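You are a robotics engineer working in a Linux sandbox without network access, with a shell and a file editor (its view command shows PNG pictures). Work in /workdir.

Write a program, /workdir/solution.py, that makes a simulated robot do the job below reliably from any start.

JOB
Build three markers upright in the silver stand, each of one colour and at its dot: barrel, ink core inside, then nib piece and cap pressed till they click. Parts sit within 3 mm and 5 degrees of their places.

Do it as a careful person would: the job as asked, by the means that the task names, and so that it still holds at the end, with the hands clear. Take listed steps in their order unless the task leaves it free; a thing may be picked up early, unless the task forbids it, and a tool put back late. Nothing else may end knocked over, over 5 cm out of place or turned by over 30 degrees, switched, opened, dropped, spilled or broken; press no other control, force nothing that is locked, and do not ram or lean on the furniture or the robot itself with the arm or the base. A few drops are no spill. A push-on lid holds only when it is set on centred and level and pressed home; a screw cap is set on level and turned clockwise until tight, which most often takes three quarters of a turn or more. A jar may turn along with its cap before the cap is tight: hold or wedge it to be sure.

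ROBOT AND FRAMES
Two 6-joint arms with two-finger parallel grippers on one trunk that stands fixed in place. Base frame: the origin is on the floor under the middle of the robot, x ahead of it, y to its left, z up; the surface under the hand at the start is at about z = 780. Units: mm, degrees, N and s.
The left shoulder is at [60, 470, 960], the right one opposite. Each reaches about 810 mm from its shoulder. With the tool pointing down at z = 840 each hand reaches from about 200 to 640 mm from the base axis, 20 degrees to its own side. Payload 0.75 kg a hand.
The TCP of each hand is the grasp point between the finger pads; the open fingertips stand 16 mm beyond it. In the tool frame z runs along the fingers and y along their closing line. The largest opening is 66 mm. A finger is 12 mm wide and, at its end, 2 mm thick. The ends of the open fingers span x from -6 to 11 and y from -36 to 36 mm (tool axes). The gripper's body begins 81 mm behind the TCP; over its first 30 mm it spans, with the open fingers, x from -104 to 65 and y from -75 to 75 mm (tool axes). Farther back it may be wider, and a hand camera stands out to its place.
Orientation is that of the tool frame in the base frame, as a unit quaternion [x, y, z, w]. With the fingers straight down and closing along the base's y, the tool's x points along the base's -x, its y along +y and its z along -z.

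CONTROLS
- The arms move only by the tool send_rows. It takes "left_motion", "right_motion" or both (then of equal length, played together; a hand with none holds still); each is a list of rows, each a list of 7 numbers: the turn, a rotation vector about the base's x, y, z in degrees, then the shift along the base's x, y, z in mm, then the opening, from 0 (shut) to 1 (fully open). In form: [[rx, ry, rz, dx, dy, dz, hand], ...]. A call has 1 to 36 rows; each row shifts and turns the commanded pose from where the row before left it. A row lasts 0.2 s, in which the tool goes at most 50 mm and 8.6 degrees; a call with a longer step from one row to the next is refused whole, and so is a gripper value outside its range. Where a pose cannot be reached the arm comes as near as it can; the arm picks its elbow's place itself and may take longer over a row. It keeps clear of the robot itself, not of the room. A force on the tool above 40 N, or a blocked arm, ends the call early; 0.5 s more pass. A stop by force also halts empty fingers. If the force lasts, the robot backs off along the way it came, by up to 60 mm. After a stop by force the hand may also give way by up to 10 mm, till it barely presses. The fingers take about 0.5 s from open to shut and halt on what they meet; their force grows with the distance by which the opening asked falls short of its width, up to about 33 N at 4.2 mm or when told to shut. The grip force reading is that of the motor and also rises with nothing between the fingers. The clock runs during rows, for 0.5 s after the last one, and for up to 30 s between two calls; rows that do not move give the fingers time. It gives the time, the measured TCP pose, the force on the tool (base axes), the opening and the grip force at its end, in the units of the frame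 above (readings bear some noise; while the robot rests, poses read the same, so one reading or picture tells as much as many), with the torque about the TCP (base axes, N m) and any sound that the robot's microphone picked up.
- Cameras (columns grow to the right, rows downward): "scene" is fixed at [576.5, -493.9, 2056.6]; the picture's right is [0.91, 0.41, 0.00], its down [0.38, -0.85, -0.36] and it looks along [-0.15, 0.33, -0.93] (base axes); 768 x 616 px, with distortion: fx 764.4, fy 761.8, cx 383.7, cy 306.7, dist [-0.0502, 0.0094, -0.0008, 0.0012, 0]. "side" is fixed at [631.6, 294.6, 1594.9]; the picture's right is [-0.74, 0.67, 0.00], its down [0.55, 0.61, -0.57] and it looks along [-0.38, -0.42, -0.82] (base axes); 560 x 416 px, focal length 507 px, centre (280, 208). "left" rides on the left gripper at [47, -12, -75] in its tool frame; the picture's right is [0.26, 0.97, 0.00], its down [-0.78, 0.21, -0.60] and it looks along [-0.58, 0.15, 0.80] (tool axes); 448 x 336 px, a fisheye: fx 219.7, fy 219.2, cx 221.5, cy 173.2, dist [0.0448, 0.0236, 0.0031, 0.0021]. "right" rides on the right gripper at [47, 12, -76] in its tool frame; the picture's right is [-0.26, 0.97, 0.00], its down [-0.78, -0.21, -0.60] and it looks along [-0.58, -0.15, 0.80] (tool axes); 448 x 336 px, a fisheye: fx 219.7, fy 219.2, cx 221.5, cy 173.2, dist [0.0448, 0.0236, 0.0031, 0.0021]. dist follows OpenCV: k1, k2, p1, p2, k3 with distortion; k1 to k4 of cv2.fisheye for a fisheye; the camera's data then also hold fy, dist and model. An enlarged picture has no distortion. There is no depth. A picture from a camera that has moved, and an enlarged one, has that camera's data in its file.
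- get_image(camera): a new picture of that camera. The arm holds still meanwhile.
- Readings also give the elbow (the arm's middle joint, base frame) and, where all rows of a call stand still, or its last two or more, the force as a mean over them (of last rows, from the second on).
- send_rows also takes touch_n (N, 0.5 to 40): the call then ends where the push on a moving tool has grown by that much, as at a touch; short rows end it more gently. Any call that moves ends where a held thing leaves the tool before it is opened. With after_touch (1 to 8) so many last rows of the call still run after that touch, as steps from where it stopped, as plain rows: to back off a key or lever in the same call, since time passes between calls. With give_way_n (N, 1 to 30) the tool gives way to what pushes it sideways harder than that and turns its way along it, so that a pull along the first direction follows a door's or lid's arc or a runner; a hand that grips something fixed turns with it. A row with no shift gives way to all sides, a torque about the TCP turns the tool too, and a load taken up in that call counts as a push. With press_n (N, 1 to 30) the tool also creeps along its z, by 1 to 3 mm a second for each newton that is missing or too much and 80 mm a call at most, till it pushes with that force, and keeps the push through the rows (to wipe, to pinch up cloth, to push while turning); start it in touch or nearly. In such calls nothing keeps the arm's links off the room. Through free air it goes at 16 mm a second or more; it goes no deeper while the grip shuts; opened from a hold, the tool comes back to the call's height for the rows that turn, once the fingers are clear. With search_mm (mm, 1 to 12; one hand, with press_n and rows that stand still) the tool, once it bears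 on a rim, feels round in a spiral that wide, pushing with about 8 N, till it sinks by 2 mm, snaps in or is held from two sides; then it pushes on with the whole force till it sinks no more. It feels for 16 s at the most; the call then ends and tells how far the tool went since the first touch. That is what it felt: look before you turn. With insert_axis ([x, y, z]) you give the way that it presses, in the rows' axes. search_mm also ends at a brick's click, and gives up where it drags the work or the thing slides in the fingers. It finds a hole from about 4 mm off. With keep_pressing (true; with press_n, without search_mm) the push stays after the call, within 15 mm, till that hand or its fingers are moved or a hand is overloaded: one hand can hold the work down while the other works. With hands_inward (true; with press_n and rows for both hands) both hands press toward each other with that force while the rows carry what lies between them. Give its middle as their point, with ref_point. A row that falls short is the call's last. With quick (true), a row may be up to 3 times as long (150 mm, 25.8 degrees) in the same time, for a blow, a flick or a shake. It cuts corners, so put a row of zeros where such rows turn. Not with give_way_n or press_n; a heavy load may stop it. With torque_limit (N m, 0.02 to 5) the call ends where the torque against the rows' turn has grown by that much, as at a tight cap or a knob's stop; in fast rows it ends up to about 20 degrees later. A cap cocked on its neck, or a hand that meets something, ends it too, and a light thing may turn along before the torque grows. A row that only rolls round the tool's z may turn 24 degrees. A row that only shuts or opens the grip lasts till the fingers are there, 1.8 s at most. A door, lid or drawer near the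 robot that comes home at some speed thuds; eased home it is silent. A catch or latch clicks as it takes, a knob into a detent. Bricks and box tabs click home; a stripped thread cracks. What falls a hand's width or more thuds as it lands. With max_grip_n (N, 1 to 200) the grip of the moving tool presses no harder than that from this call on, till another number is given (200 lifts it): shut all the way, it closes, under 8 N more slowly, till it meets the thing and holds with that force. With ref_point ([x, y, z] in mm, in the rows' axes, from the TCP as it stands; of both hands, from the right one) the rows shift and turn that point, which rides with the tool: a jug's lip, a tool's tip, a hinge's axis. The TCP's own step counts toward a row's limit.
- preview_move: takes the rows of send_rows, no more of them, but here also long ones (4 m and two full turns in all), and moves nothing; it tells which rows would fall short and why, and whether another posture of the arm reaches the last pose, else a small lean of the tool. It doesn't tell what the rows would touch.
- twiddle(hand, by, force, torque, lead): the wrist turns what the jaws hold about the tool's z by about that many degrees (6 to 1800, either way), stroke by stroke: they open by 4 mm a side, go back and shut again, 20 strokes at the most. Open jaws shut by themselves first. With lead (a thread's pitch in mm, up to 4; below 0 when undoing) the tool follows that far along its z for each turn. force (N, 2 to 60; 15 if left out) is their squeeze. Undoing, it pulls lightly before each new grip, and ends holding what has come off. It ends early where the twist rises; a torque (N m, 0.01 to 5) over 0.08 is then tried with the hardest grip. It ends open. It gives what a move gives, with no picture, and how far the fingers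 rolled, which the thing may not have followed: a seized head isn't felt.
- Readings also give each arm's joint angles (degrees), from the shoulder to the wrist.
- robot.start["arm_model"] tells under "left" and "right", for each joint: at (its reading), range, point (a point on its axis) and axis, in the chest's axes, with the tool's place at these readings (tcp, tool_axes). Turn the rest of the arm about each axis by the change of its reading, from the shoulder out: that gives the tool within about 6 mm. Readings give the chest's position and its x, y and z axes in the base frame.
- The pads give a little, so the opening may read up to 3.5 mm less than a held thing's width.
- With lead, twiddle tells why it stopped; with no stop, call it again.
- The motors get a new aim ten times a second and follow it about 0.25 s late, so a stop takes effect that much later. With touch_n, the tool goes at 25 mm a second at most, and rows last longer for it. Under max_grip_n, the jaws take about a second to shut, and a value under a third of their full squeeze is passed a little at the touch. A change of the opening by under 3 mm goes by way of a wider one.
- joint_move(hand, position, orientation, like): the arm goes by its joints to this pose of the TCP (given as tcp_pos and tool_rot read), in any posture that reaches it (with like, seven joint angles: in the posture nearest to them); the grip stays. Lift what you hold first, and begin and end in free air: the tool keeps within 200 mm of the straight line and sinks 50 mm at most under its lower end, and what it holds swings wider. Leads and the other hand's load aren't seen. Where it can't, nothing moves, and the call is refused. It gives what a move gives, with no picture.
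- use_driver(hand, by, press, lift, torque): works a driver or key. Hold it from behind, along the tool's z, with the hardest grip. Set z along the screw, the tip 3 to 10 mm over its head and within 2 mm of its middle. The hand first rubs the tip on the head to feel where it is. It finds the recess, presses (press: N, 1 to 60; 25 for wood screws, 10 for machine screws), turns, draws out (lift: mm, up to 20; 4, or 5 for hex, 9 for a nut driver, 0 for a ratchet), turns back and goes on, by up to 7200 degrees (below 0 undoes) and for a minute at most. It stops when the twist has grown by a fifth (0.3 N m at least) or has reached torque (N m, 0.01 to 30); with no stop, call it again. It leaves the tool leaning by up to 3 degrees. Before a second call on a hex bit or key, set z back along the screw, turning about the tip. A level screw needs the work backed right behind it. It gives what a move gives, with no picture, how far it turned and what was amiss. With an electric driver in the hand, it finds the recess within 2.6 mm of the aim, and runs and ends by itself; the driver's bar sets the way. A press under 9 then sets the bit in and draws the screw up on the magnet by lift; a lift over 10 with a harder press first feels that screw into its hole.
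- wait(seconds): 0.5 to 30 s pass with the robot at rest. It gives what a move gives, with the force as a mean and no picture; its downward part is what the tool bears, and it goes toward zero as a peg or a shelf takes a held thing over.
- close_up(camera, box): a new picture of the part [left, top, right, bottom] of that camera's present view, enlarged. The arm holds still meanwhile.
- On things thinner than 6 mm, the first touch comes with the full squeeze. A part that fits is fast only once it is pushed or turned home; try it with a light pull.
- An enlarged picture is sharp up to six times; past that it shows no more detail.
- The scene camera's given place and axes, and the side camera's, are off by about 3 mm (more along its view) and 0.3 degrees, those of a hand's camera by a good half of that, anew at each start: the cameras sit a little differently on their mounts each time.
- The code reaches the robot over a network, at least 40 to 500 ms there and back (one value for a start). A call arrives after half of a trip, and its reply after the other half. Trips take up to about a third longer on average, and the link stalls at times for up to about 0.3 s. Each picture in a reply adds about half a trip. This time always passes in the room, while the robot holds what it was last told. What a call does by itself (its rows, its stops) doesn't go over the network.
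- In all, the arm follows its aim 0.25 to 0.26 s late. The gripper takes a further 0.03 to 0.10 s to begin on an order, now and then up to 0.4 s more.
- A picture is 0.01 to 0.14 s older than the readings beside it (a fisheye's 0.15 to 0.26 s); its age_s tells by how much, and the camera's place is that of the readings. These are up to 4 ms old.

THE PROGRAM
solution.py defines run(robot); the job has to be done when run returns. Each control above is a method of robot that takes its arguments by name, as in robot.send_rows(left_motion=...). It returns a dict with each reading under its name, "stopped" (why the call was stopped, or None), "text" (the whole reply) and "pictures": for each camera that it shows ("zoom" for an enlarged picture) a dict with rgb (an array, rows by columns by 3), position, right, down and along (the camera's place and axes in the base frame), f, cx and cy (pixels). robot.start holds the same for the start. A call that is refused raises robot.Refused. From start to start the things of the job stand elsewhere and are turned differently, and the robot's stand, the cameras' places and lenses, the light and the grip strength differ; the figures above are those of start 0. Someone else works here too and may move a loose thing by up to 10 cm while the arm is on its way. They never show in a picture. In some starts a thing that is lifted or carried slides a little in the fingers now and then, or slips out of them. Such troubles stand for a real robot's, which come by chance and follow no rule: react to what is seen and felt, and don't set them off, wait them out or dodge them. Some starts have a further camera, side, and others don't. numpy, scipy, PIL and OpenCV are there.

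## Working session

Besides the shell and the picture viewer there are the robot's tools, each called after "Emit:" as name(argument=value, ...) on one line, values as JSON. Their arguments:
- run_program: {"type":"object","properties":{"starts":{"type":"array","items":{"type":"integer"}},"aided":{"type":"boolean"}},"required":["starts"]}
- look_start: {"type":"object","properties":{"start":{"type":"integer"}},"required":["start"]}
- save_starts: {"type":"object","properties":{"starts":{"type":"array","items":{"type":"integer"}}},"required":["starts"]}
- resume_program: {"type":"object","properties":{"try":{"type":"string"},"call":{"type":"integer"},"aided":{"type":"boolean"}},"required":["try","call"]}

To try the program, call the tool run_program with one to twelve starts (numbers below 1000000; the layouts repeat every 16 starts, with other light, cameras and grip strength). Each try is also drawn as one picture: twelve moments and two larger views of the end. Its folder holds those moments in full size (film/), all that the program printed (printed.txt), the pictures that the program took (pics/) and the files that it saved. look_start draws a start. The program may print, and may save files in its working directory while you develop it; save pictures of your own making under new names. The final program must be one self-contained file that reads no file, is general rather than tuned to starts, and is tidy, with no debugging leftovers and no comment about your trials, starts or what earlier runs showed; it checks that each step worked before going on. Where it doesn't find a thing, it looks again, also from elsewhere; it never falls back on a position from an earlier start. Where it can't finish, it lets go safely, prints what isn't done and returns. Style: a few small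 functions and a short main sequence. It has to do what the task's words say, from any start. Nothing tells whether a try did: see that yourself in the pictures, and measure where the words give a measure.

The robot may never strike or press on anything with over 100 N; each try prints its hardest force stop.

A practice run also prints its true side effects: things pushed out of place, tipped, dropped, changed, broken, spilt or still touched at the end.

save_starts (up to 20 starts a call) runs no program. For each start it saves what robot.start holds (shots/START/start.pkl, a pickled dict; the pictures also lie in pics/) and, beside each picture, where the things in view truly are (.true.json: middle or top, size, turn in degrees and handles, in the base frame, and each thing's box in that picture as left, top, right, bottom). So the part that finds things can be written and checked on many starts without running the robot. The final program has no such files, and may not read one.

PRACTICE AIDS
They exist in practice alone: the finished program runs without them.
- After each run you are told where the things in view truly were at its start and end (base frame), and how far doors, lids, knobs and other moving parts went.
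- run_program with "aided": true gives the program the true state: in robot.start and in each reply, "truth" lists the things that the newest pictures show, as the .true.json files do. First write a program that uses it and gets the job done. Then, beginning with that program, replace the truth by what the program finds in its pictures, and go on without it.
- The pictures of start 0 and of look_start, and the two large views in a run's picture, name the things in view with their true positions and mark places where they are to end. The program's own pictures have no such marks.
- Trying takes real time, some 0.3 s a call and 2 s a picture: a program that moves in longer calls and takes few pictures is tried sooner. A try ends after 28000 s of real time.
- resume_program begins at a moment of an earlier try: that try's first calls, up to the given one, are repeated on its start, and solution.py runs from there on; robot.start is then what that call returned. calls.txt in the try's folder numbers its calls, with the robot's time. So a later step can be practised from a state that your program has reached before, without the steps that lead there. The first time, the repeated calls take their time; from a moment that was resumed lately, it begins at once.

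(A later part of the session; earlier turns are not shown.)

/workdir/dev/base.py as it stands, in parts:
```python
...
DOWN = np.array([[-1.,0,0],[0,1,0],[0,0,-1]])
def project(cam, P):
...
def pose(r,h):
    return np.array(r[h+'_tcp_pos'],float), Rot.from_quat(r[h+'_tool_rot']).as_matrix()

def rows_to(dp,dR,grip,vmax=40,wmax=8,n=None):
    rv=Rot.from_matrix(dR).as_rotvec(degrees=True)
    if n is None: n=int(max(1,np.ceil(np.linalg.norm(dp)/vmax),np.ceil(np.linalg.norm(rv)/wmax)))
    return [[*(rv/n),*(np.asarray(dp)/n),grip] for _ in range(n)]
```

```bash
cd /workdir/runs/004_start0; ls . pics film; head -c 7000 printed.txt; head -8 calls.txt
```

```text
.:
calls.txt
film
film.png
pics
printed.txt
solution.py

film:
00_0s.png
01_6s.png
02_6s.png
03_11s.png
04_17s.png
05_17s.png
06_22s.png
07_22s.png
08_28s.png
09_33s.png
10_33s.png
11_35s.png

pics:
000_left.json
000_left.png
000_right.json
000_right.png
000_scene.json
000_scene.png
000_side.json
000_side.png
001_zoom.json
001_zoom.png
002_zoom.json
002_zoom.png
003_zoom.json
003_zoom.png
004_zoom.json
004_zoom.png
<class 'list'> ['red marker barrel', 'red ink core', 'purple marker barrel', 'purple ink core', 'blue marker barrel', 'blue ink core', 'red nib piece', 'red marker cap', 'purple nib piece', 'purple marker cap', 'blue nib piece', 'blue marker cap', 'marker stand', 'marker parts board', 'light green marker']
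{'position': array([ 631.6,  294.6, 1594.9]), 'right': array([-0.74,  0.67,  0.  ]), 'down': array([ 0.55,  0.61, -0.57]), 'along': array([-0.38, -0.42, -0.82]), 'f': 3102.8, 'cx': 640.9, 'cy': -550.6, 'age_s': 0.076, 'rgb': (416, 560, 3)} ['stopped', 'text', '6.12 times; it has an f, cx and cy of its own', 'truth', 'pictures']
6.12 times; it has an f, cx and cy of its own
{'position': array([ 631.6,  294.6, 1594.9]), 'right': array([-0.74,  0.67,  0.  ]), 'down': array([ 0.55,  0.61, -0.57]), 'along': array([-0.38, -0.42, -0.82]), 'f': 2813.2, 'cx': 840.2, 'cy': -33.3, 'age_s': 0.066, 'rgb': (416, 560, 3)} ['stopped', 'text', '5.55 times; it has an f, cx and cy of its own', 'truth', 'pictures']
{'position': array([ 576.5, -493.9, 2056.6]), 'right': array([0.91, 0.41, 0.  ]), 'down': array([ 0.38, -0.85, -0.36]), 'along': array([-0.15,  0.33, -0.93]), 'f': 4581.1, 'cx': 148.3, 'cy': 552.0, 'age_s': 0.097, 'rgb': (614, 768, 3)} ['stopped', 'text', '5.99 times; it has an f, cx and cy of its own', 'truth', 'pictures']
{'position': array([ 631.6,  294.6, 1594.9]), 'right': array([-0.74,  0.67,  0.  ]), 'down': array([ 0.55,  0.61, -0.57]), 'along': array([-0.38, -0.42, -0.82]), 'f': 3102.8, 'cx': 1344.5, 'cy': 238.6, 'age_s': 0.088, 'rgb': (416, 560, 3)} ['stopped', 'text', '6.12 times; it has an f, cx and cy of its own', 'truth', 'pictures']
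[0, 0, -40] 2.1 [ -0.3   0.  -38.4] [-0.34  0.34  0.  ] [2.1, 1.7, 2.3] [39.0, 1.1, 0.0, 90.9, 0.1, 88.9, 38.9] []
[0, 0, 0] 3.0 [ -0.3   0.2 -39.9] [-0.34  0.34  0.  ] [3.7, 1.3, 2.9] [39.0, 1.1, 0.0, 91.2, 0.1, 88.6, 38.9] []
[0, 0, 0] 4.0 [ -0.4   0.2 -40. ] [-0.34  0.34  0.  ] [1.9, 1.5, 2.1] [39.0, 1.0, 0.0, 91.2, 0.1, 88.6, 38.9] []
[1, 0, 0] 4.8 [ -0.4   0.2 -40.1] [-0.34  0.34  0.  ] [0.6, 1.2, 1.4] [39.0, 1.0, 0.0, 91.2, 0.1, 88.6, 38.9] []
[1, 0, 0] 5.8 [ -0.4   0.2 -40. ] [-0.34  0.34  0.  ] [-0.7, -0.7, -1.3] [39.0, 1.0, 0.0, 91.2, 0.1, 88.6, 38.9] []
[1, 0, 0] 6.7 [  0.1   0.1 -40. ] [-0.23  0.34 -0.11] [-1.8, -1.4, -0.6] [39.0, 1.0, 0.0, 91.2, 0.1, 88.5, 38.9] []
[1, 0, 0] 7.6 [  0.7  -0.9 -39.8] [-0.23  0.34 -0.11] [-1.3, -1.7, -0.5] [38.8, 1.1, 0.0, 91.2, 0.1, 88.5, 38.7] []
[1, 0, 0] 8.5 [  1.   -1.  -39.7] [-0.12  0.11 -0.11] [-2.5, -2.1, -2.6] [38.8, 1.1, 0.0, 91.1, 0.1, 88.5, 38.7] []
[1, 0, 0] 9.4 [  2.   -1.1 -38.9] [-0.11 -0.   -0.11] [-4.3, -2.4, -2.4] [38.7, 1.1, 0.0, 91.0, 0.0, 88.5, 38.6] []
[-1, 0, 0] 10.3 [  2.2  -1.  -38.7] [-0.11 -0.   -0.11] [-4.0, -2.5, -1.7] [38.7, 1.1, 0.0, 90.9, 0.0, 88.5, 38.6] []
[-1, 0, 0] 11.2 [  2.3  -1.  -38.7] [-0.11 -0.   -0.11] [-0.8, -0.7, 0.2] [38.7, 1.1, 0.0, 90.9, 0.0, 88.5, 38.6] []
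[-1, 0, 0] 12.1 [  2.3  -1.  -38.7] [-0.11 -0.   -0.11] [-0.2, -0.2, 1.2] [38.7, 1.1, 0.0, 90.9, 0.0, 88.5, 38.6] []
[-1, 0, 0] 13.0 [  2.   -0.6 -38.8] [-0.11 -0.   -0.11] [1.5, 1.0, 2.1] [38.8, 1.1, 0.0, 91.0, 0.0, 88.5, 38.7] []
[-1, 0, 0] 13.9 [  1.3   0.  -39.3] [-0.11 -0.   -0.11] [2.3, 2.2, 1.7] [38.9, 1.1, 0.0, 91.0, 0.0, 88.4, 38.8] []
[-1, 0, 0] 14.8 [  0.1   0.1 -40.3] [-0.12  0.23 -0.11] [3.4, 1.8, 2.3] [39.0, 1.1, 0.0, 91.2, 0.0, 88.4, 38.9] []
[-1, 0, 0] 15.8 [ -0.1   0.  -40.8] [-0.23  0.23 -0.11] [3.0, 1.6, 1.8] [39.0, 1.1, 0.0, 91.3, 0.0, 88.4, 38.9] []
[-1, 0, 0] 16.7 [ -1.1  -0.1 -42.2] [-0.34  0.46 -0.11] [3.8, 3.4, 3.1] [39.1, 1.1, 0.0, 91.6, 0.0, 88.3, 39.1] []
[0, 2, 0] 17.6 [ -1.3   0.7 -42.4] [-0.23  0.34 -0.11] [2.3, 0.8, 0.5] [39.2, 1.0, 0.0, 91.7, 0.0, 88.1, 39.2] []
[0, 2, 0] 18.4 [ -2.3   2.1 -42.4] [-0.23  0.34 -0.11] [1.5, 0.4, 0.2] [39.5, 1.0, 0.0, 91.7, 0.1, 88.1, 39.4] []
[0, 2, 0] 19.4 [ -3.2   3.2 -42.1] [-0.23  0.23 -0.11] [-2.6, -2.8, -2.1] [39.7, 1.0, 0.0, 91.7, 0.1, 88.1, 39.6] []
[0, 2, 0] 20.3 [ -3.4   5.7 -40.3] [0. 0. 0.] [-3.8, -3.1, -2.3] [40.0, 1.0, 0.0, 91.3, 0.1, 88.1, 39.9] []
[0, -2, 0] 21.2 [ -3.3   5.8 -40.1] [0. 0. 0.] [-0.1, 0.1, -0.1] [40.0, 1.0, 0.0, 91.2, 0.1, 88.1, 39.9] []
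[0, -2, 0] 22.1 [ -2.6   5.  -39.9] [-0.   -0.   -0.11] [0.8, 2.5, 1.6] [39.9, 1.0, 0.0, 91.3, 0.1, 88.1, 39.8] []
[0, -2, 0] 23.0 [ -1.3   3.3 -40.3] [-0.   -0.   -0.11] [2.4, 1.8, 2.1] [39.5, 1.0, 0.0, 91.3, 0.1, 88.1, 39.5] []
[0, -2, 0] 23.9 [ -1.7   1.9 -42.1] [-0.23  0.23 -0.11] [3.0, 3.5, 1.4] [39.4, 1.0, 0.0, 91.7, 0.1, 88.1, 39.3] []
[0, 0, 2] 24.8 [ -1.9   1.7 -42.3] [-0.23  0.34 -0.11] [1.0, 1.9, -0.3] [39.4, 1.0, 0.0, 91.7, 0.1, 88.1, 39.3] []
[0, 0, 2] 25.7 [ -2.5   0.8 -42.3] [-0.34  0.46 -0.11] [-0.3, -0.2, -2.3] [39.4, 1.0, 0.0, 91.7, 0.1, 88.4, 39.3] []
[0, 0, 2] 26.6 [ -2.6   0.2 -40.5] [-0.46  0.57 -0.11] [-0.1, -0.2, -2.6] [39.3, 1.0, 0.0, 91.4, 0.1, 88.8, 39.3] []
[0, 0, 2] 27.5 [ -2.9   0.2 -39.2] [-0.46  0.69 -0.11] [-0.4, -0.3, -3.4] [39.3, 1.0, 0.0, 91.2, 0.1, 89.1, 39.3] []
[0, 0, 2] 28.4 [ -2.4  -0.3 -36.8] [-0.46  0.69 -0.11] [-0.3, -0.1, -3.1] [39.2, 1.0, 0.0, 90.7, 0.1, 89.6, 39.2] []
[0, 0, 2] 29.4 [ -1.8   0.3 -33. ] [-0.34  0.46 -0.11] [-2.1, -0.5, -3.2] [39.2, 0.9, 0.0, 90.1, 0.1, 90.0, 39.2] []
[0, 0, 2] 30.3 [ -1.9   0.3 -31.4] [-0.34  0.46 -0.11] [-0.7, 0.0, -3.0] [39.2, 0.9, 0.0, 89.7, 0.1, 90.4, 39.2] []
[0, 0, -2] 31.2 [ -1.9   0.3 -31. ] [-0.34  0.46 -0.11] [2.7, 2.4, 1.8] [39.2, 0.9, 0.0, 89.7, 0.1, 90.4, 39.2] []
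[0, 0, -2] 32.1 [ -1.7   0.5 -31.5] [-0.23  0.34 -0.11] [3.8, 2.4, 1.6] [39.2, 0.9, 0.0, 89.8, 0.1, 90.2, 39.2] []
[0, 0, -2] 33.0 [ -1.5   0.8 -33.2] [-0.12  0.34 -0.11] [2.2, 2.6, 2.6] [39.2, 0.9, 0.0, 90.1, 0.1, 89.8, 39.2] []
[0, 0, -2] 33.9 [ -1.4   0.7 -35.2] [-0.12  0.34 -0.11] [2.7, 3.8, 2.8] [39.2, 0.9, 0.0, 90.5, 0.1, 89.5, 39.2] []
[0, 0, -2] 34.8 [ -1.9   0.4 -36.9] [-0.23  0.34 -0.11] [3.3, 2.4, 2.1] [39.2, 0.9, 0.0, 90.9, 0.1, 89.1, 39.2] []
t: 34.8
left_tcp_pos: [285.3, 52.2, 1072.5]
left_tool_rot: [0.0, 1.0, 0.005, -0.004]
left_wrist_force: [0.4, 0.1, 0.5]
left_torque: [0.01, 0.0, -0.02]
left_finger_gap: 66.1
left_grasp_force: 0.0
left_joint angles: [61.6, 26.0, 0.0, 50.7, 0.1, 104.0, 61.6]
left_elbow: [150.3, 306.8, 1202.1]
right_tcp_pos: [339.4, -241.5, 1050.3]
right_tool_rot: [0.0, 1.0, -0.004, -0.006]
right_wrist_force: [3.3, 2.4, 2.1]
right_torque: [-0.13, 0.09, -0.03]
right_finger_gap: 66.1
right_grasp_force: 0.0
right_joint angles: [39.2, 0.9, 0.0, 90.9, 0.1, 89.1, 39.2]
right_elbow: [109.6, -429.0, 1260.9]
right joints allow a turn about the tool's z of: [130.0, -210.0]
chest position: [-0.1, -0.1, 959.9]
chest axes: [[1.0, 0.0, 0.0], [0.0, 1.0, 0.0], [0.0, 0.0, 1.0]]
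1 0.2 s close_up
2 0.5 s close_up
3 0.8 s close_up
4 1.1 s close_up
5 2.1 s send_rows
6 3.0 s send_rows
7 4.0 s send_rows
8 4.8 s send_rows
```

```bash
cd /workdir/runs/004_start0/pics; python3 -c "
import cv2,numpy as np
a=[cv2.resize(cv2.imread(f'00{i}_zoom.png'),(768,580)) for i in (1,2,3,4)]
cv2.imwrite('/workdir/view/a.png',np.vstack([np.hstack(a[:2]),np.hstack(a[2:])]))"
```

```text
(no output)
```

View /workdir/view/a.png

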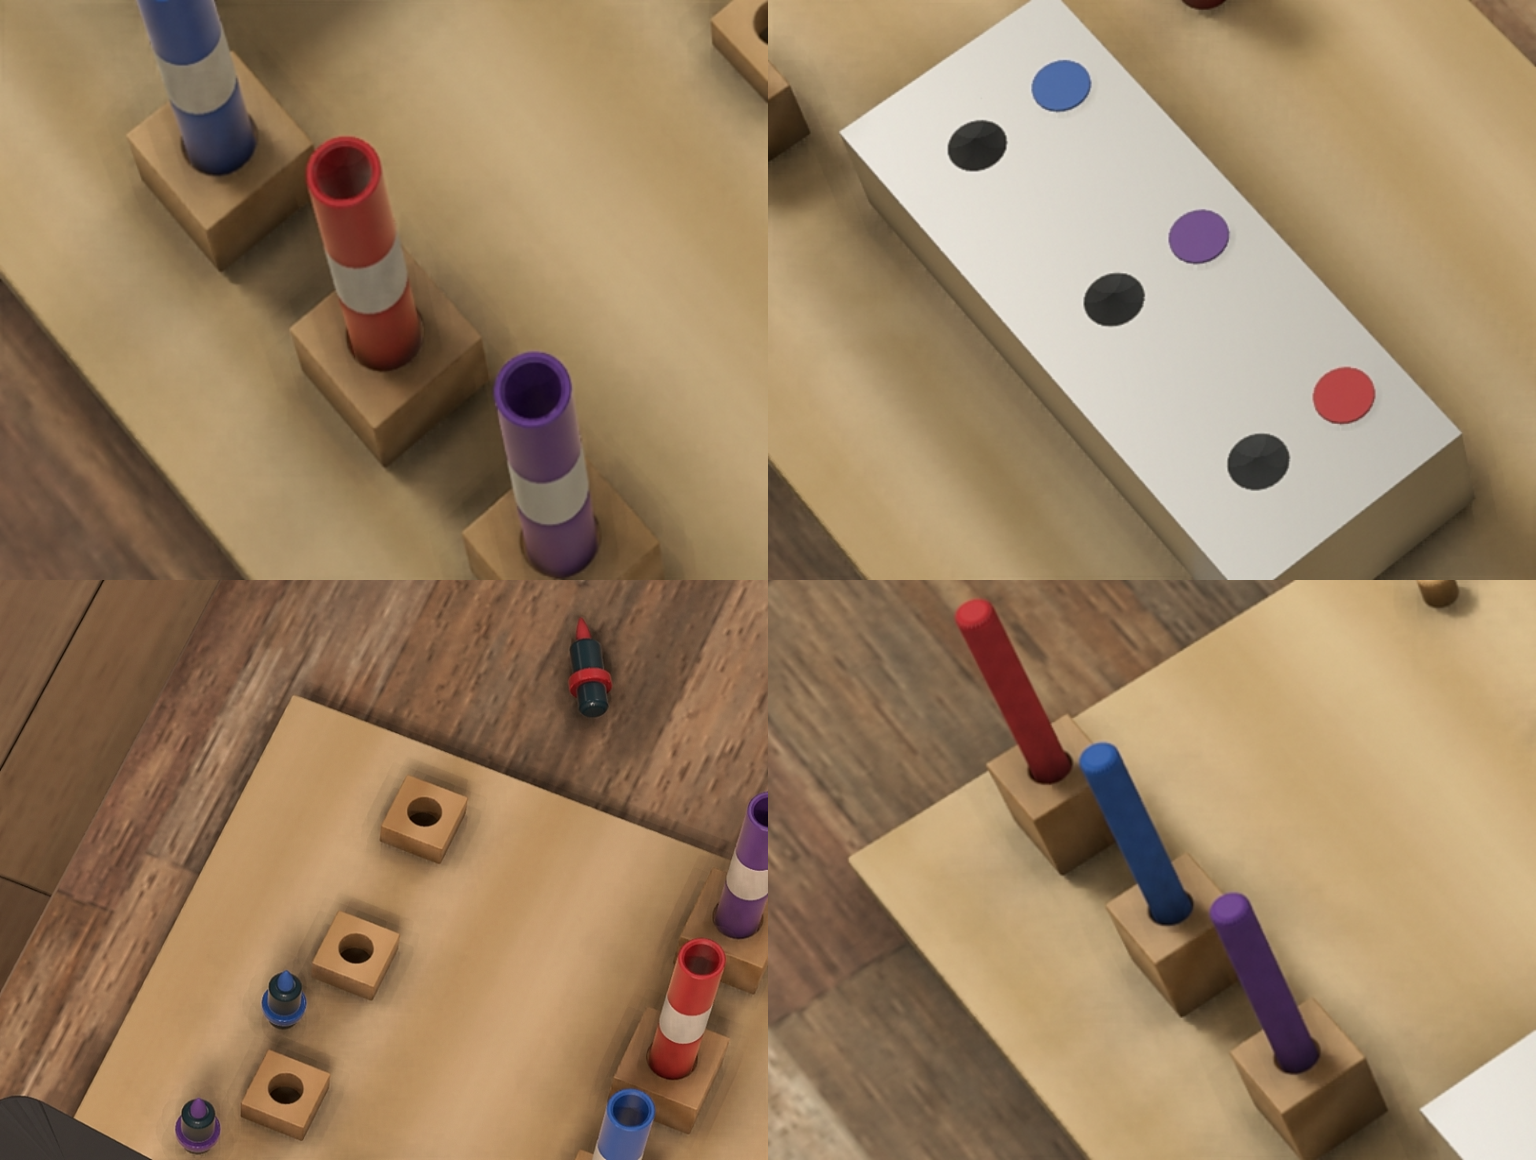

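```bash
cd /workdir
cat > dev/kin.py <<'EOF'
class Arm:
    """Kinematics of one arm from robot.start['arm_model']."""
    def __init__(s, model, chest):
        keep=[0,1,3,4,5,6]
        s.q0=np.array(model['at'])[keep]; s.rng=np.array(model['range'])[keep]
        s.pt=np.array(model['point'])[keep]+chest; s.ax=np.array(model['axis'])[keep]
        s.ax/=np.linalg.norm(s.ax,axis=1)[:,None]
        s.p0=np.array(model['tcp'])+chest
        u,_,vt=np.linalg.svd(np.array(model['tool_axes']).T); s.R0=u@vt
    def fk(s,q,jac=False):
        R=np.eye(3); t=np.zeros(3); A=[];P=[]
        for a,p,d in zip(s.ax,s.pt,np.radians(q-s.q0)):
            A.append(R@a);P.append(R@p+t)
            r=cv2.Rodrigues(a*d)[0]
            t=t+R@(p-r@p); R=R@r
        p=R@s.p0+t
        if jac:
            A=np.array(A);P=np.array(P)
            return p,R@s.R0,np.vstack([np.cross(A,p-P).T*np.pi/180,A.T]),P
        return p,R@s.R0
    def ik(s,p,R,q):
        q=np.array(q,float)
        for i in range(60):
            pp,RR,J,_=s.fk(q,True)
            e=np.r_[p-pp,Rot.from_matrix(R@RR.T).as_rotvec(degrees=True)]
            if np.abs(e).max()<1e-3: return q
            W=np.array([1,1,1,3,3,3.])
            Jw=J*W[:,None]
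            d=np.linalg.solve(Jw.T@Jw+1e-3*np.eye(6),Jw.T@(e*W))
            q=q+d*min(1,20/np.abs(d).max())
        return None
def joints(r,h): return np.array(r[h+'_joint angles'])[[0,1,3,4,5,6]]
def tool(yaw,tilt):
    """fingers lean by tilt from straight down toward the heading yaw; the camera is behind"""
    return Rot.from_euler('z',yaw,degrees=True).as_matrix()@Rot.from_euler('y',-tilt,degrees=True).as_matrix()@DOWN
EOF
cat dev/base.py dev/kin.py > dev/lib.py; cd dev; python3 -c "
from lib import *
for st in (0,12):
  s=pickle.load(open(f'../shots/{st}/start.pkl','rb'))
  for h in ('left','right'):
    m=s['arm_model'][h]
    a=Arm(m,np.array(s['chest position']))
    print(h,a.fk(joints(s,h))[0],s[h+'_tcp_pos'])
    p,R,J,P=a.fk(np.zeros(6),True); print(p,R,P,J[3:].T,sep='\n')
print(tool(0,45))
" | head -48
```

```text
left [ 284.89   52.17 1072.97] [285.2, 52.0, 1072.9]
[ 119.39  469.92 1759.69]
[[ 1.  0. -0.]
 [-0.  1. -0.]
 [ 0.  0.  1.]]
[[  59.9   469.9   911.9 ]
 [  59.9   469.9   959.9 ]
 [ 119.42  469.91 1259.95]
 [ 119.46  469.9  1459.88]
 [ 119.45  469.89 1559.97]
 [ 119.46  469.82 1664.68]]
[[ 0.  0. -1.]
 [-0.  1.  0.]
 [-0.  1.  0.]
 [ 0.  0. -1.]
 [-0.  1.  0.]
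 [ 0.  0. -1.]]
right [ 340.82 -241.8  1086.64] [341.3, -241.9, 1087.2]
[ 119.26 -470.17 1759.69]
[[ 1. -0. -0.]
 [ 0.  1. -0.]
 [ 0.  0.  1.]]
[[  59.9  -470.1   911.8 ]
 [  59.9  -470.1   959.9 ]
 [ 119.42 -470.11 1259.85]
 [ 119.37 -470.11 1459.83]
 [ 119.36 -470.03 1559.88]
 [ 119.35 -470.15 1664.69]]
[[ 0.  0.  1.]
 [-0.  1.  0.]
 [-0.  1. -0.]
 [-0.  0.  1.]
 [-0.  1.  0.]
 [ 0. -0.  1.]]
left [ 335.39  708.31 1054.28] [335.4, 708.4, 1053.9]
[ 119.43  469.82 1759.92]
[[ 1.  0. -0.]
 [-0.  1. -0.]
 [ 0.  0.  1.]]
[[  60.    469.8   912.1 ]
 [  60.    469.8   960.2 ]
 [ 119.54  469.78 1260.17]
 [ 119.53  469.77 1460.2 ]
 [ 119.53  469.8  1560.18]
 [ 119.54  469.76 1664.96]]
[[ 0.  0. -1.]
 [ 0.  1.  0.]
 [ 0.  1. -0.]
```

```bash
cd /workdir && cat > dev/hand0.py <<'EOF'
LOG=[]
class Hand:
    def __init__(s,robot,h):
        s.robot=robot;s.h=h;s.r=robot.start
        s.arm=Arm(robot.start['arm_model'][h],np.array(robot.start['chest position'])) if 'arm_model' in robot.start else None
        s.p,s.R=pose(s.r,h); s.grip=1.
    def send(s,rows,**k):
        s.r=s.robot.send_rows(**{s.h+'_motion':[[float(x) for x in r] for r in rows]},**k)
        if s.r['stopped']: print('STOP',s.r['stopped'])
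        LOG.append(('send',s.h,rows,k,{a:b for a,b in s.r.items() if a!='pictures'}))
        return s.r
    def go(s,p,R=None,still=1,vmax=40,**k):
        R=s.R if R is None else R; p=np.array(p,float)
        rows=rows_to(p-s.p,R@s.R.T,s.grip,vmax)+[[0]*6+[s.grip]]*still
        s.p,s.R=p,R
        for i in range(0,len(rows),36): s.send(rows[i:i+36],**k)
        return s.r
    def meas(s): return pose(s.r,s.h)
    def err(s):
        p,R=s.meas(); return p-s.p,Rot.from_matrix(R@s.R.T).as_rotvec(degrees=True)
    def pic(s,box=None,tag=''):
        r=s.robot.get_image(camera=s.h) if box is None else s.robot.close_up(camera=s.h,box=[int(b) for b in box])
        c=r['pictures'][s.h if box is None else 'zoom']
        LOG.append(('pic',s.h,tag,c,{a:b for a,b in s.r.items() if a!='pictures'},s.p.copy(),s.R.copy()))
        return c
    def setgrip(s,g,n=4,**k):
        s.grip=g; return s.send([[0]*6+[g]]*n,**k)
def savelog(): pickle.dump(LOG,open('log.pkl','wb'))
EOF
cat > dev/e2.py <<'EOF'
def run(robot):
    tr={t['name']:np.array(t['centre']) for t in robot.start['truth']}
    S=tr['marker stand'].copy(); S[2]=825
    L,Rr=Hand(robot,'left'),Hand(robot,'right')
    L.go([330,400,1060])
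    r=robot.preview_move(right_motion=[[0,0,0,300,300,0,1]]); print(r['text'])
    for H,sg in ((Rr,1),(L,-1)):
        H.go([380,-sg*100,1030],tool(sg*45,0))
        for yaw,tilt,d,z in [(45,0,-40,960),(45,0,-40,880),(45,0,-80,880),(45,0,-40,880),(45,20,0,880),(45,20,0,920),(45,20,0,880),(45,40,0,920),(45,-15,-80,920),(0,0,-60,920),(90,0,-60,920),(45,0,-40,880)]:
            yaw*=sg
            p=S+d*np.array([np.cos(np.radians(45)),sg*np.sin(np.radians(45)),0]); p[2]=z
            H.go(p,tool(yaw,tilt),still=3)
            print(H.h,yaw,tilt,p,*H.err(),H.r[H.h+'_wrist_force'],joints(H.r,H.h))
            c=H.pic(tag=(yaw,tilt,d,z))
        print({k:v for k,v in c.items() if k!='rgb'})
        c=H.pic([112,84,336,252]); print({k:v for k,v in c.items() if k!='rgb'})
        c=H.pic([0,0,224,168]); print({k:v for k,v in c.items() if k!='rgb'})
        H.go([380,-sg*100,1030],tool(sg*45,0))
        H.go([330,-sg*400,1060],tool(0,0))
    savelog()
EOF
cat dev/base.py dev/kin.py dev/hand0.py dev/e2.py > solution.py
```

```text
(no output)
```

Emit:
run_program(starts=[14], aided=true)

```text
start 14: the program ran to its end; ended at 72 s after 60 calls; force stops 0; side effects: none; picture: runs/005_start14/film.png
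truly, at the start (base frame, mm): red marker barrel middle [505.0, 170.0, 841.0], turned -90.0 degrees; red ink core middle [505.0, -222.0, 830.0], turned -90.0 degrees; purple marker barrel middle [505.0, 222.0, 841.0], turned -90.0 degrees; purple ink core middle [505.0, -118.0, 830.0], turned -90.0 degrees; blue marker barrel middle [505.0, 118.0, 841.0], turned -90.0 degrees; blue ink core middle [505.0, -170.0, 830.0], turned -90.0 degrees; red nib piece middle [375.0, 273.0, 798.0], turned 95.0 degrees; red marker cap middle [401.0, -57.0, 808.0], turned -42.0 degrees; purple nib piece middle [412.0, 63.0, 809.0], turned 11.0 degrees; purple marker cap middle [341.0, -139.0, 798.0], turned 33.0 degrees; blue nib piece middle [446.0, 160.0, 809.0], turned -58.0 degrees; blue marker cap middle [432.0, -205.0, 808.0], turned -148.0 degrees; marker stand middle [465.0, 0.0, 808.0], turned -90.0 degrees; marker parts board middle [450.0, 0.0, 796.0], turned -90.0 degrees; dark green fine tip cap middle [659.0, 222.0, 787.0], turned 54.0 degrees; light green marker middle [676.0, -96.0, 790.0], turned 157.0 degrees
truly, at the end (base frame, mm): red marker barrel middle [505.0, 170.0, 841.0], turned -90.0 degrees; red ink core middle [505.0, -222.0, 830.0], turned -90.0 degrees; purple marker barrel middle [505.0, 222.0, 841.0], turned -90.0 degrees; purple ink core middle [505.0, -118.0, 830.0], turned -90.0 degrees; blue marker barrel middle [505.0, 118.0, 841.0], turned -90.0 degrees; blue ink core middle [505.0, -170.0, 830.0], turned -90.0 degrees; red nib piece middle [375.0, 273.0, 798.0], turned 95.0 degrees; red marker cap middle [401.0, -57.0, 808.0], turned -42.0 degrees; purple nib piece middle [412.0, 63.0, 809.0], turned 11.0 degrees; purple marker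 cap middle [341.0, -139.0, 798.0], turned 33.0 degrees; blue nib piece middle [446.0, 160.0, 809.0], turned -58.0 degrees; blue marker cap middle [432.0, -205.0, 808.0], turned -148.0 degrees; spray button middle [630.0, 575.0, 892.0], slid to -0.0 (shut 0.0, open 6.0); stamp scrubber middle [625.0, 440.0, 786.0], turned -88.0 degrees; stamp cleaner spray middle [630.0, 575.0, 830.0], turned -90.0 degrees; green card strip middle [640.0, -410.0, 780.0]
truly, parts that move: spray button slides from 0 (shut) to 6 (open) mm: -0 at the start, -0 to -0 on the way, -0 at the end
ray([ 0.5 ,  0.31, -0.81]), 'f': 386.5, 'cx': 217.9, 'cy': 235.1, 'age_s': 0.154}
{'position': array([388. , -62.3, 963. ]), 'right': array([-0.51,  0.86,  0.01]), 'down': array([0.7 , 0.4 , 0.59]), 'along': array([ 0.5 ,  0.31, -0.81]), 'f': 207.5, 'cx': 444.9, 'cy': 444.9, 'age_s': 0.157}
left -45 0 [436.72  28.28 960.  ] [-7.12 10.82 11.1 ] [-0.65  0.52  0.08] [-1.7, 2.0, 0.7] [ 49.1  55.7  16.6   0.8 107.6   4.4]
left -45 0 [436.72  28.28 880.  ] [-11.22  13.62 -11.1 ] [1.09 2.03 0.33] [8.4, -10.2, 0.4] [49.2 51.6 44.4  0.8 86.2  4.4]
left -45 0 [408.43  56.57 880.  ] [-10.93  13.63  -6.7 ] [1.   1.82 0.18] [7.5, -7.5, -0.6] [49.5 40.4 64.4  0.8 77.2  4.5]
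left -45 0 [436.72  28.28 880.  ] [-12.62  12.22  10.6 ] [-0.5   0.58  0.08] [-8.6, 7.7, -1.4] [49.4 48.4 46.2  0.8 85.4  4.4]
left -45 20 [465.   0. 880.] [-12.9  15.2 -12. ] [ 1.15  2.19 -0.37] [5.6, -8.1, -1.1] [49.4 43.6 61.5 -0.6 57.2  4.4]
left -45 20 [465.   0. 920.] [-11.8  14.1 -15. ] [ 1.13  2.2  -0.27] [-0.2, 1.0, -3.3] [49.4 42.  57.1 -0.6 63.2  4.4]
left -45 20 [465.   0. 880.] [-10.4  13.    6.3] [-0.28  0.9  -0.26] [2.9, -2.2, 0.8] [49.4 42.  61.2 -0.7 57.3  4.5]
left -45 40 [465.   0. 920.] [ -8.3  14.  -12.2] [ 1.3   1.88 -0.42] [5.3, -6.4, -0.9] [49.7 31.4 82.  -4.8 29.1  7.8]
left -45 -15 [408.43  56.57 920.  ] [-10.23  10.83  10.8 ] [-0.63  0.56  0.05] [-6.6, 8.2, -1.5] [ 49.2  54.7  27.8   2.1 112.3   4.7]
left 0 0 [422.57  42.43 920.  ] [-10.27  13.67  -9.9 ] [ 1.37  1.37 -0.34] [7.9, -9.5, 0.7] [49.5 44.  50.8  0.2 87.2 49.2]
left -90 0 [422.57  42.43 920.  ] [-10.77  12.47   0.9 ] [0.57 2.03 0.32] [-4.2, 4.5, -2.4] [ 49.3  43.8  49.    1.1  89.  -40.5]
left -45 0 [436.72  28.28 880.  ] [-11.32  13.32   9.5 ] [-0.37  0.9  -0.18] [-6.1, 8.1, -0.4] [49.2 49.  45.4  0.9 86.1  4. ]
{'position': array([384. ,  65.9, 965.3]), 'right': array([ 0.5 ,  0.86, -0.01]), 'down': array([ 0.7 , -0.4 ,  0.59]), 'along': array([ 0.5 , -0.3 , -0.81]), 'f': 219.7, 'cx': 221.5, 'cy': 173.2, 'fy': 219.2, 'dist': array([0.04, 0.02, 0.  , 0.  ]), 'model': 'fisheye', 'age_s': 0.193}
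{'position': array([384.1,  65.9, 965.3]), 'right': array([ 0.5 ,  0.86, -0.01]), 'down': array([ 0.7 , -0.4 ,  0.59]), 'along': array([ 0.5 , -0.3 , -0.81]), 'f': 386.5, 'cx': 217.9, 'cy': 235.1, 'age_s': 0.186}
{'position': array([384.1,  65.8, 965.3]), 'right': array([ 0.5 ,  0.86, -0.01]), 'down': array([ 0.7 , -0.4 ,  0.59]), 'along': array([ 0.5 , -0.3 , -0.81]), 'f': 207.5, 'cx': 444.9, 'cy': 444.9, 'age_s': 0.188}
```

```bash
cd /workdir/runs/005_start14; head -c 3300 printed.txt; ls . pics | head -20; cd pics; python3 -c "
import cv2,numpy as np,glob
f=[x for x in sorted(glob.glob('*.png')) if not x.startswith('000')]
a=[cv2.resize(cv2.imread(x),(448,336)) for x in f]
print([cv2.imread(x).shape for x in f[11:14]])
a=a[:14]+a[14:16]
cv2.imwrite('/workdir/view/a.png',np.vstack([np.hstack(a[i:i+4]) for i in range(0,16,4)]))"
```

```text
right hand would fall short: row 1 (row 1: the arm is stretched; short by 341.0 mm and 0.0 degrees; no clear posture reaches the last pose from here)
right 45 0 [436.72 -28.28 960.  ] [-5.22 -9.52 11.7 ] [0.98 0.03 0.03] [-1.9, -2.3, -0.1] [ 49.1  56.3  15.3   0.7 107.7   4.3]
right 45 0 [436.72 -28.28 880.  ] [ -8.62 -12.52 -15.9 ] [-1.15  1.88 -0.18] [8.0, 9.4, -0.1] [49.1 52.6 43.3  0.7 86.2  4.2]
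right 45 0 [408.43 -56.57 880.  ] [ -8.43 -13.13 -13.  ] [-1.15  1.88 -0.08] [7.5, 8.1, -1.1] [49.4 41.4 63.8  0.7 76.9  4.2]
right 45 0 [436.72 -28.28 880.  ] [-8.32 -7.92  5.7 ] [0.55 0.47 0.03] [-7.3, -8.6, -1.1] [49.4 50.4 43.3  0.7 86.1  4.2]
right 45 20 [465.   0. 880.] [ -9.5 -11.6 -17.3] [-1.32  2.24  0.46] [6.7, 7.8, -0.7] [49.4 45.3 59.2 -0.6 58.   4.3]
right 45 20 [465.   0. 920.] [ -7.7  -9.7 -20.9] [-1.45  2.33  0.3 ] [0.4, 0.4, -3.9] [49.4 44.3 54.  -0.7 64.5  4.3]
right 45 20 [465.   0. 880.] [ -8.5 -10.1  -4.7] [-0.38  1.51  0.43] [4.6, 4.5, 0.9] [49.4 44.1 59.2 -0.7 58.   4.5]
right 45 40 [465.   0. 920.] [ -7.5  -9.9 -15.5] [-1.44  2.14  0.13] [4.8, 6.5, -1.6] [50.  32.4 80.9 -5.3 29.4  8.7]
right 45 -15 [408.43 -56.57 920.  ] [-8.13 -8.03  8.7 ] [0.72 0.73 0.18] [-6.5, -7.8, -1.8] [ 49.2  57.5  22.7   2.2 114.7   4.6]
right 0 0 [422.57 -42.43 920.  ] [ -8.07  -9.97 -13.5 ] [-1.37  1.37 -0.11] [7.0, 9.0, 0.3] [49.6 45.4 48.8  0.2 87.9 49.6]
right 90 0 [422.57 -42.43 920.  ] [-8.47 -8.57 -2.5 ] [-0.89  2.03  0.  ] [-3.0, -2.5, -1.7] [ 49.4  45.4  46.7   0.9  89.9 -40.6]
right 45 0 [436.72 -28.28 880.  ] [-8.22 -9.02  7.6 ] [0.57 0.73 0.18] [-1.3, -1.7, 2.2] [49.3 50.5 42.8  0.9 86.8  4. ]
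{'position': array([388. , -62.3, 963.1]), 'right': array([-0.51,  0.86,  0.01]), 'down': array([0.7 , 0.4 , 0.59]), 'along': array([ 0.5 ,  0.31, -0.81]), 'f': 219.7, 'cx': 221.5, 'cy': 173.2, 'fy': 219.2, 'dist': array([0.04, 0.02, 0.  , 0.  ]), 'model': 'fisheye', 'age_s': 0.151}
{'position': array([388. , -62.3, 963.1]), 'right': array([-0.51,  0.86,  0.01]), 'down': array([0.7 , 0.4 , 0.59]), 'along': array([ 0.5 ,  0.31, -0.81]), 'f': 386.5, 'cx': 217.9, 'cy': 235.1, 'age_s': 0.154}
{'position': array([388. , -62.3, 963. ]), 'right': array([-0.51,  0.86,  0.01]), 'down': array([0.7 , 0.4 , 0.59]), 'along': array([ 0.5 ,  0.31, -0.81]), 'f': 207.5, 'cx': 444.9, 'cy': 444.9, 'age_s': 0.157}
left -45 0 [436.72  28.28 960.  ] [-7.12 10.82 11.1 ] [-0.65  0.52  0.08] [-1.7, 2.0, 0.7] [ 49.1  55.7  16.6   0.8 107.6   4.4]
left -45 0 [436.72  28.28 880.  ] [-11.22  13.62 -11.1 ] [1.09 2.03 0.33] [8.4, -10.2, 0.4] [49.2 51.6 44.4  0.8 86.2  4.4]
left -45 0 [408.43  56.57 880.  ] [-10.93  13.63  -6.7 ] [1.   1.82 0.18] [7.5, -7.5, -0.6] [49.5 40.4 64.4  0.8 77.2  4.5]
left -45 0 [436.72  28.28 880.  ] [-12.62  12.22  10.6 ] [-0.5   0.58  0.08] [-8.6, 7.7, -1.4] [49.4 48.4 46.2  0.8 85.4  4.4]
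left -45 20 [465.   0. 880.] [-12.9  15.2 -12. ] [ 1.15  2.19 -0.37] [5.6, -8.1, -1.1] [49.4 43.6 61.5 -0.6 57.2  4.4]
left -45 20 [465.   0. 920.] [-11.8  14.1 -15. ] [ 1.13  2.2  -0.27] [-0.2, 1.0, -3.3] [49.4 42.  57.1 -0.6 63.2  4.4]
left -45 20 [465.   0. 880.] [-10.4  13.    6.3] [-0.28  0.9  -0.26] [2.9, -2.2, 0.8] [49.4 42.  61.2 -0.7 57.3  4.5]
left -45 40 [465.   0. 920.] [ -8.3  14.  -12.2] [ 1.3   1.88 -0.42] [5.3, -6.4, -0.9] [49.7 31.4 82.  -4.8.:
calls.txt
film
film.png
log.pkl
pics
printed.txt
solution.py

pics:
000_left.json
000_left.png
000_right.json
000_right.png
000_scene.json
000_scene.png
000_side.json
000_side.png
006_right.json
006_right.png
[(336, 448, 3), (448, 448, 3), (448, 448, 3)]
```

View /workdir/view/a.png

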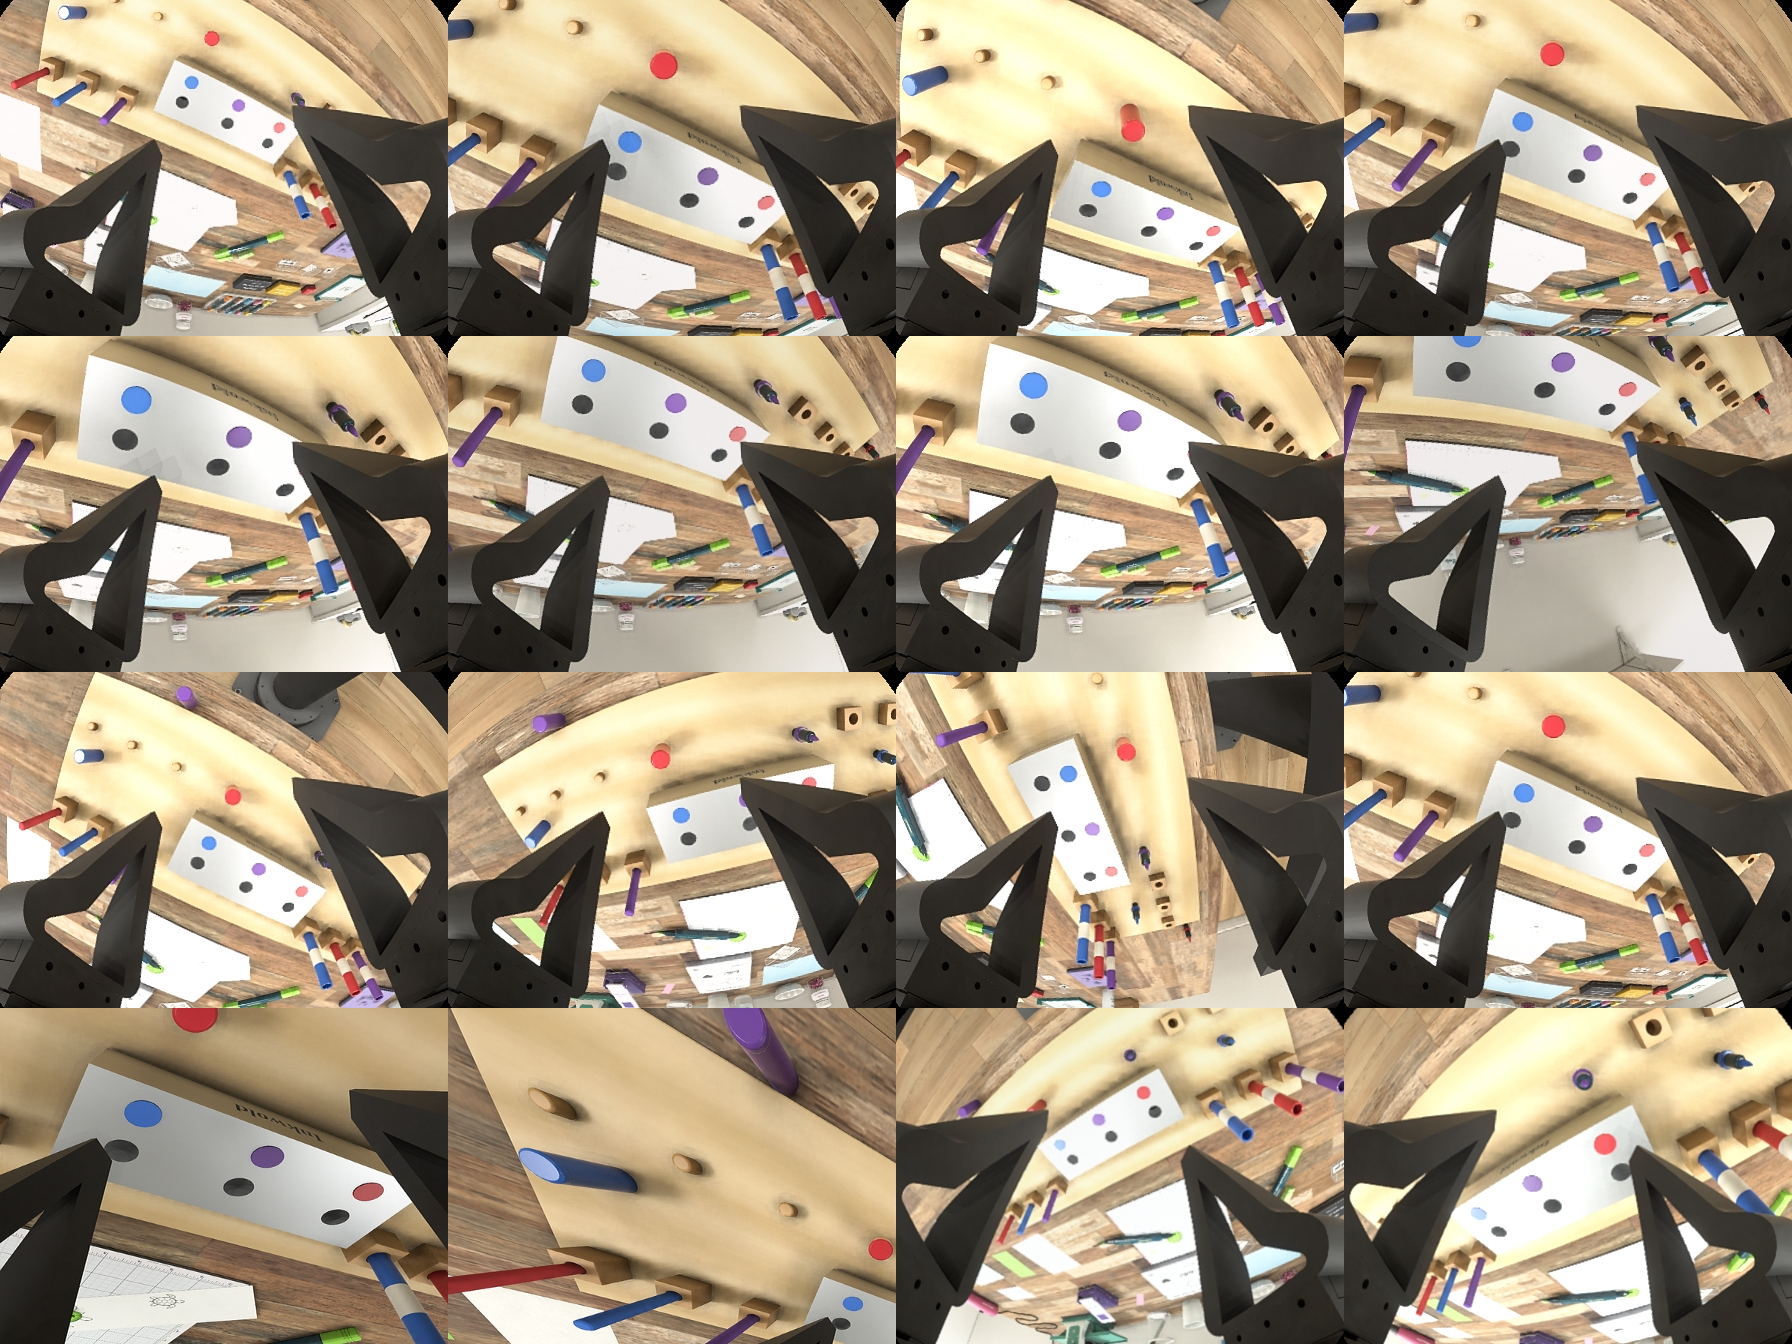

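```bash
cd /workdir && cat >> dev/base.py <<'EOF'

def rays(cam, uv):
    uv=np.atleast_2d(np.asarray(uv,float))
    K=np.array([[cam['f'],0,cam['cx']],[0,cam.get('fy',cam['f']),cam['cy']],[0,0,1.]])
    m=cam.get('model')
    if m=='fisheye': n=cv2.fisheye.undistortPoints(uv[:,None],K,np.array(cam['dist']))[:,0]
    elif m=='radial': n=cv2.undistortPoints(uv[:,None],K,np.array(cam['dist']))[:,0]
    else: n=(uv-K[:2,2])/cam['f']
    d=np.c_[n,np.ones(len(n))]@np.array([cam['right'],cam['down'],cam['along']],float)
    return d/np.linalg.norm(d,axis=1)[:,None]
def on_plane(cam,uv,z):
    d=rays(cam,uv); o=np.asarray(cam['position'],float)
    return o+d*((z-o[2])/d[:,2])[:,None]
def ortho(cam,c,z,half,res):
    xs=np.arange(-half[0],half[0],res)+res/2; ys=np.arange(-half[1],half[1],res)+res/2
    Y,X=np.meshgrid(c[1]+ys,c[0]+xs)
    uv=project(cam,np.c_[X.ravel(),Y.ravel(),np.full(X.size,z)]).astype(np.float32).reshape(*X.shape,2)
    return cv2.remap(cam['rgb'],uv[...,0],uv[...,1],cv2.INTER_LINEAR)
def load(path):
    c=json.load(open(path+'.json')); c['rgb']=cv2.imread(path+'.png')[...,::-1].copy(); return c
EOF
cat dev/base.py dev/kin.py > dev/lib.py; cd dev; python3 -c "
from lib import *
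c=load('../runs/004_start0/pics/002_zoom')
res=.1
o=ortho(c,(465,-150),825,(50,100),res)
g=o.min(2); m=(g<150).astype(np.uint8)
n,l,st,ce=cv2.connectedComponentsWithStats(m)
for i in range(1,n):
    if 5000<st[i,4]<30000: print(ce[i][::-1]*res-[50,100], 2*np.sqrt(st[i,4]/np.pi)*res, st[i,2:4]*res)
cs,_=cv2.findContours(1-m,cv2.RETR_EXTERNAL,cv2.CHAIN_APPROX_NONE)
r=cv2.minAreaRect(max(cs,key=cv2.contourArea)); print(np.array(r[0])[::-1]*res-[50,100],np.array(r[1])*res,r[2])
c=load('../runs/004_start0/pics/003_zoom')
o2=ortho(c,(450,10),803,(100,100),.2)
cv2.imwrite('../view/a.png',np.hstack([cv2.resize(o,None,fx=.5,fy=.5).transpose(1,0,2),o2])[...,::-1])
"
```

```text
[-16.24 -59.63] 14.200103756652897 [14.4 14. ]
[-16.18  -4.55] 14.225635073352851 [14.4 14.1]
[-16.14  50.5 ] 14.382298023531376 [14.6 14.3]
[  7.85 -59.38] 13.880898396889599 [13.9 13.9]
[ 7.9  -4.34] 13.917540441491822 [14.  13.9]
[ 7.94 50.69] 13.971867699015588 [14. 14.]
[-0.06 -4.5 ] [160.23  60.02] 0.04110170155763626
```

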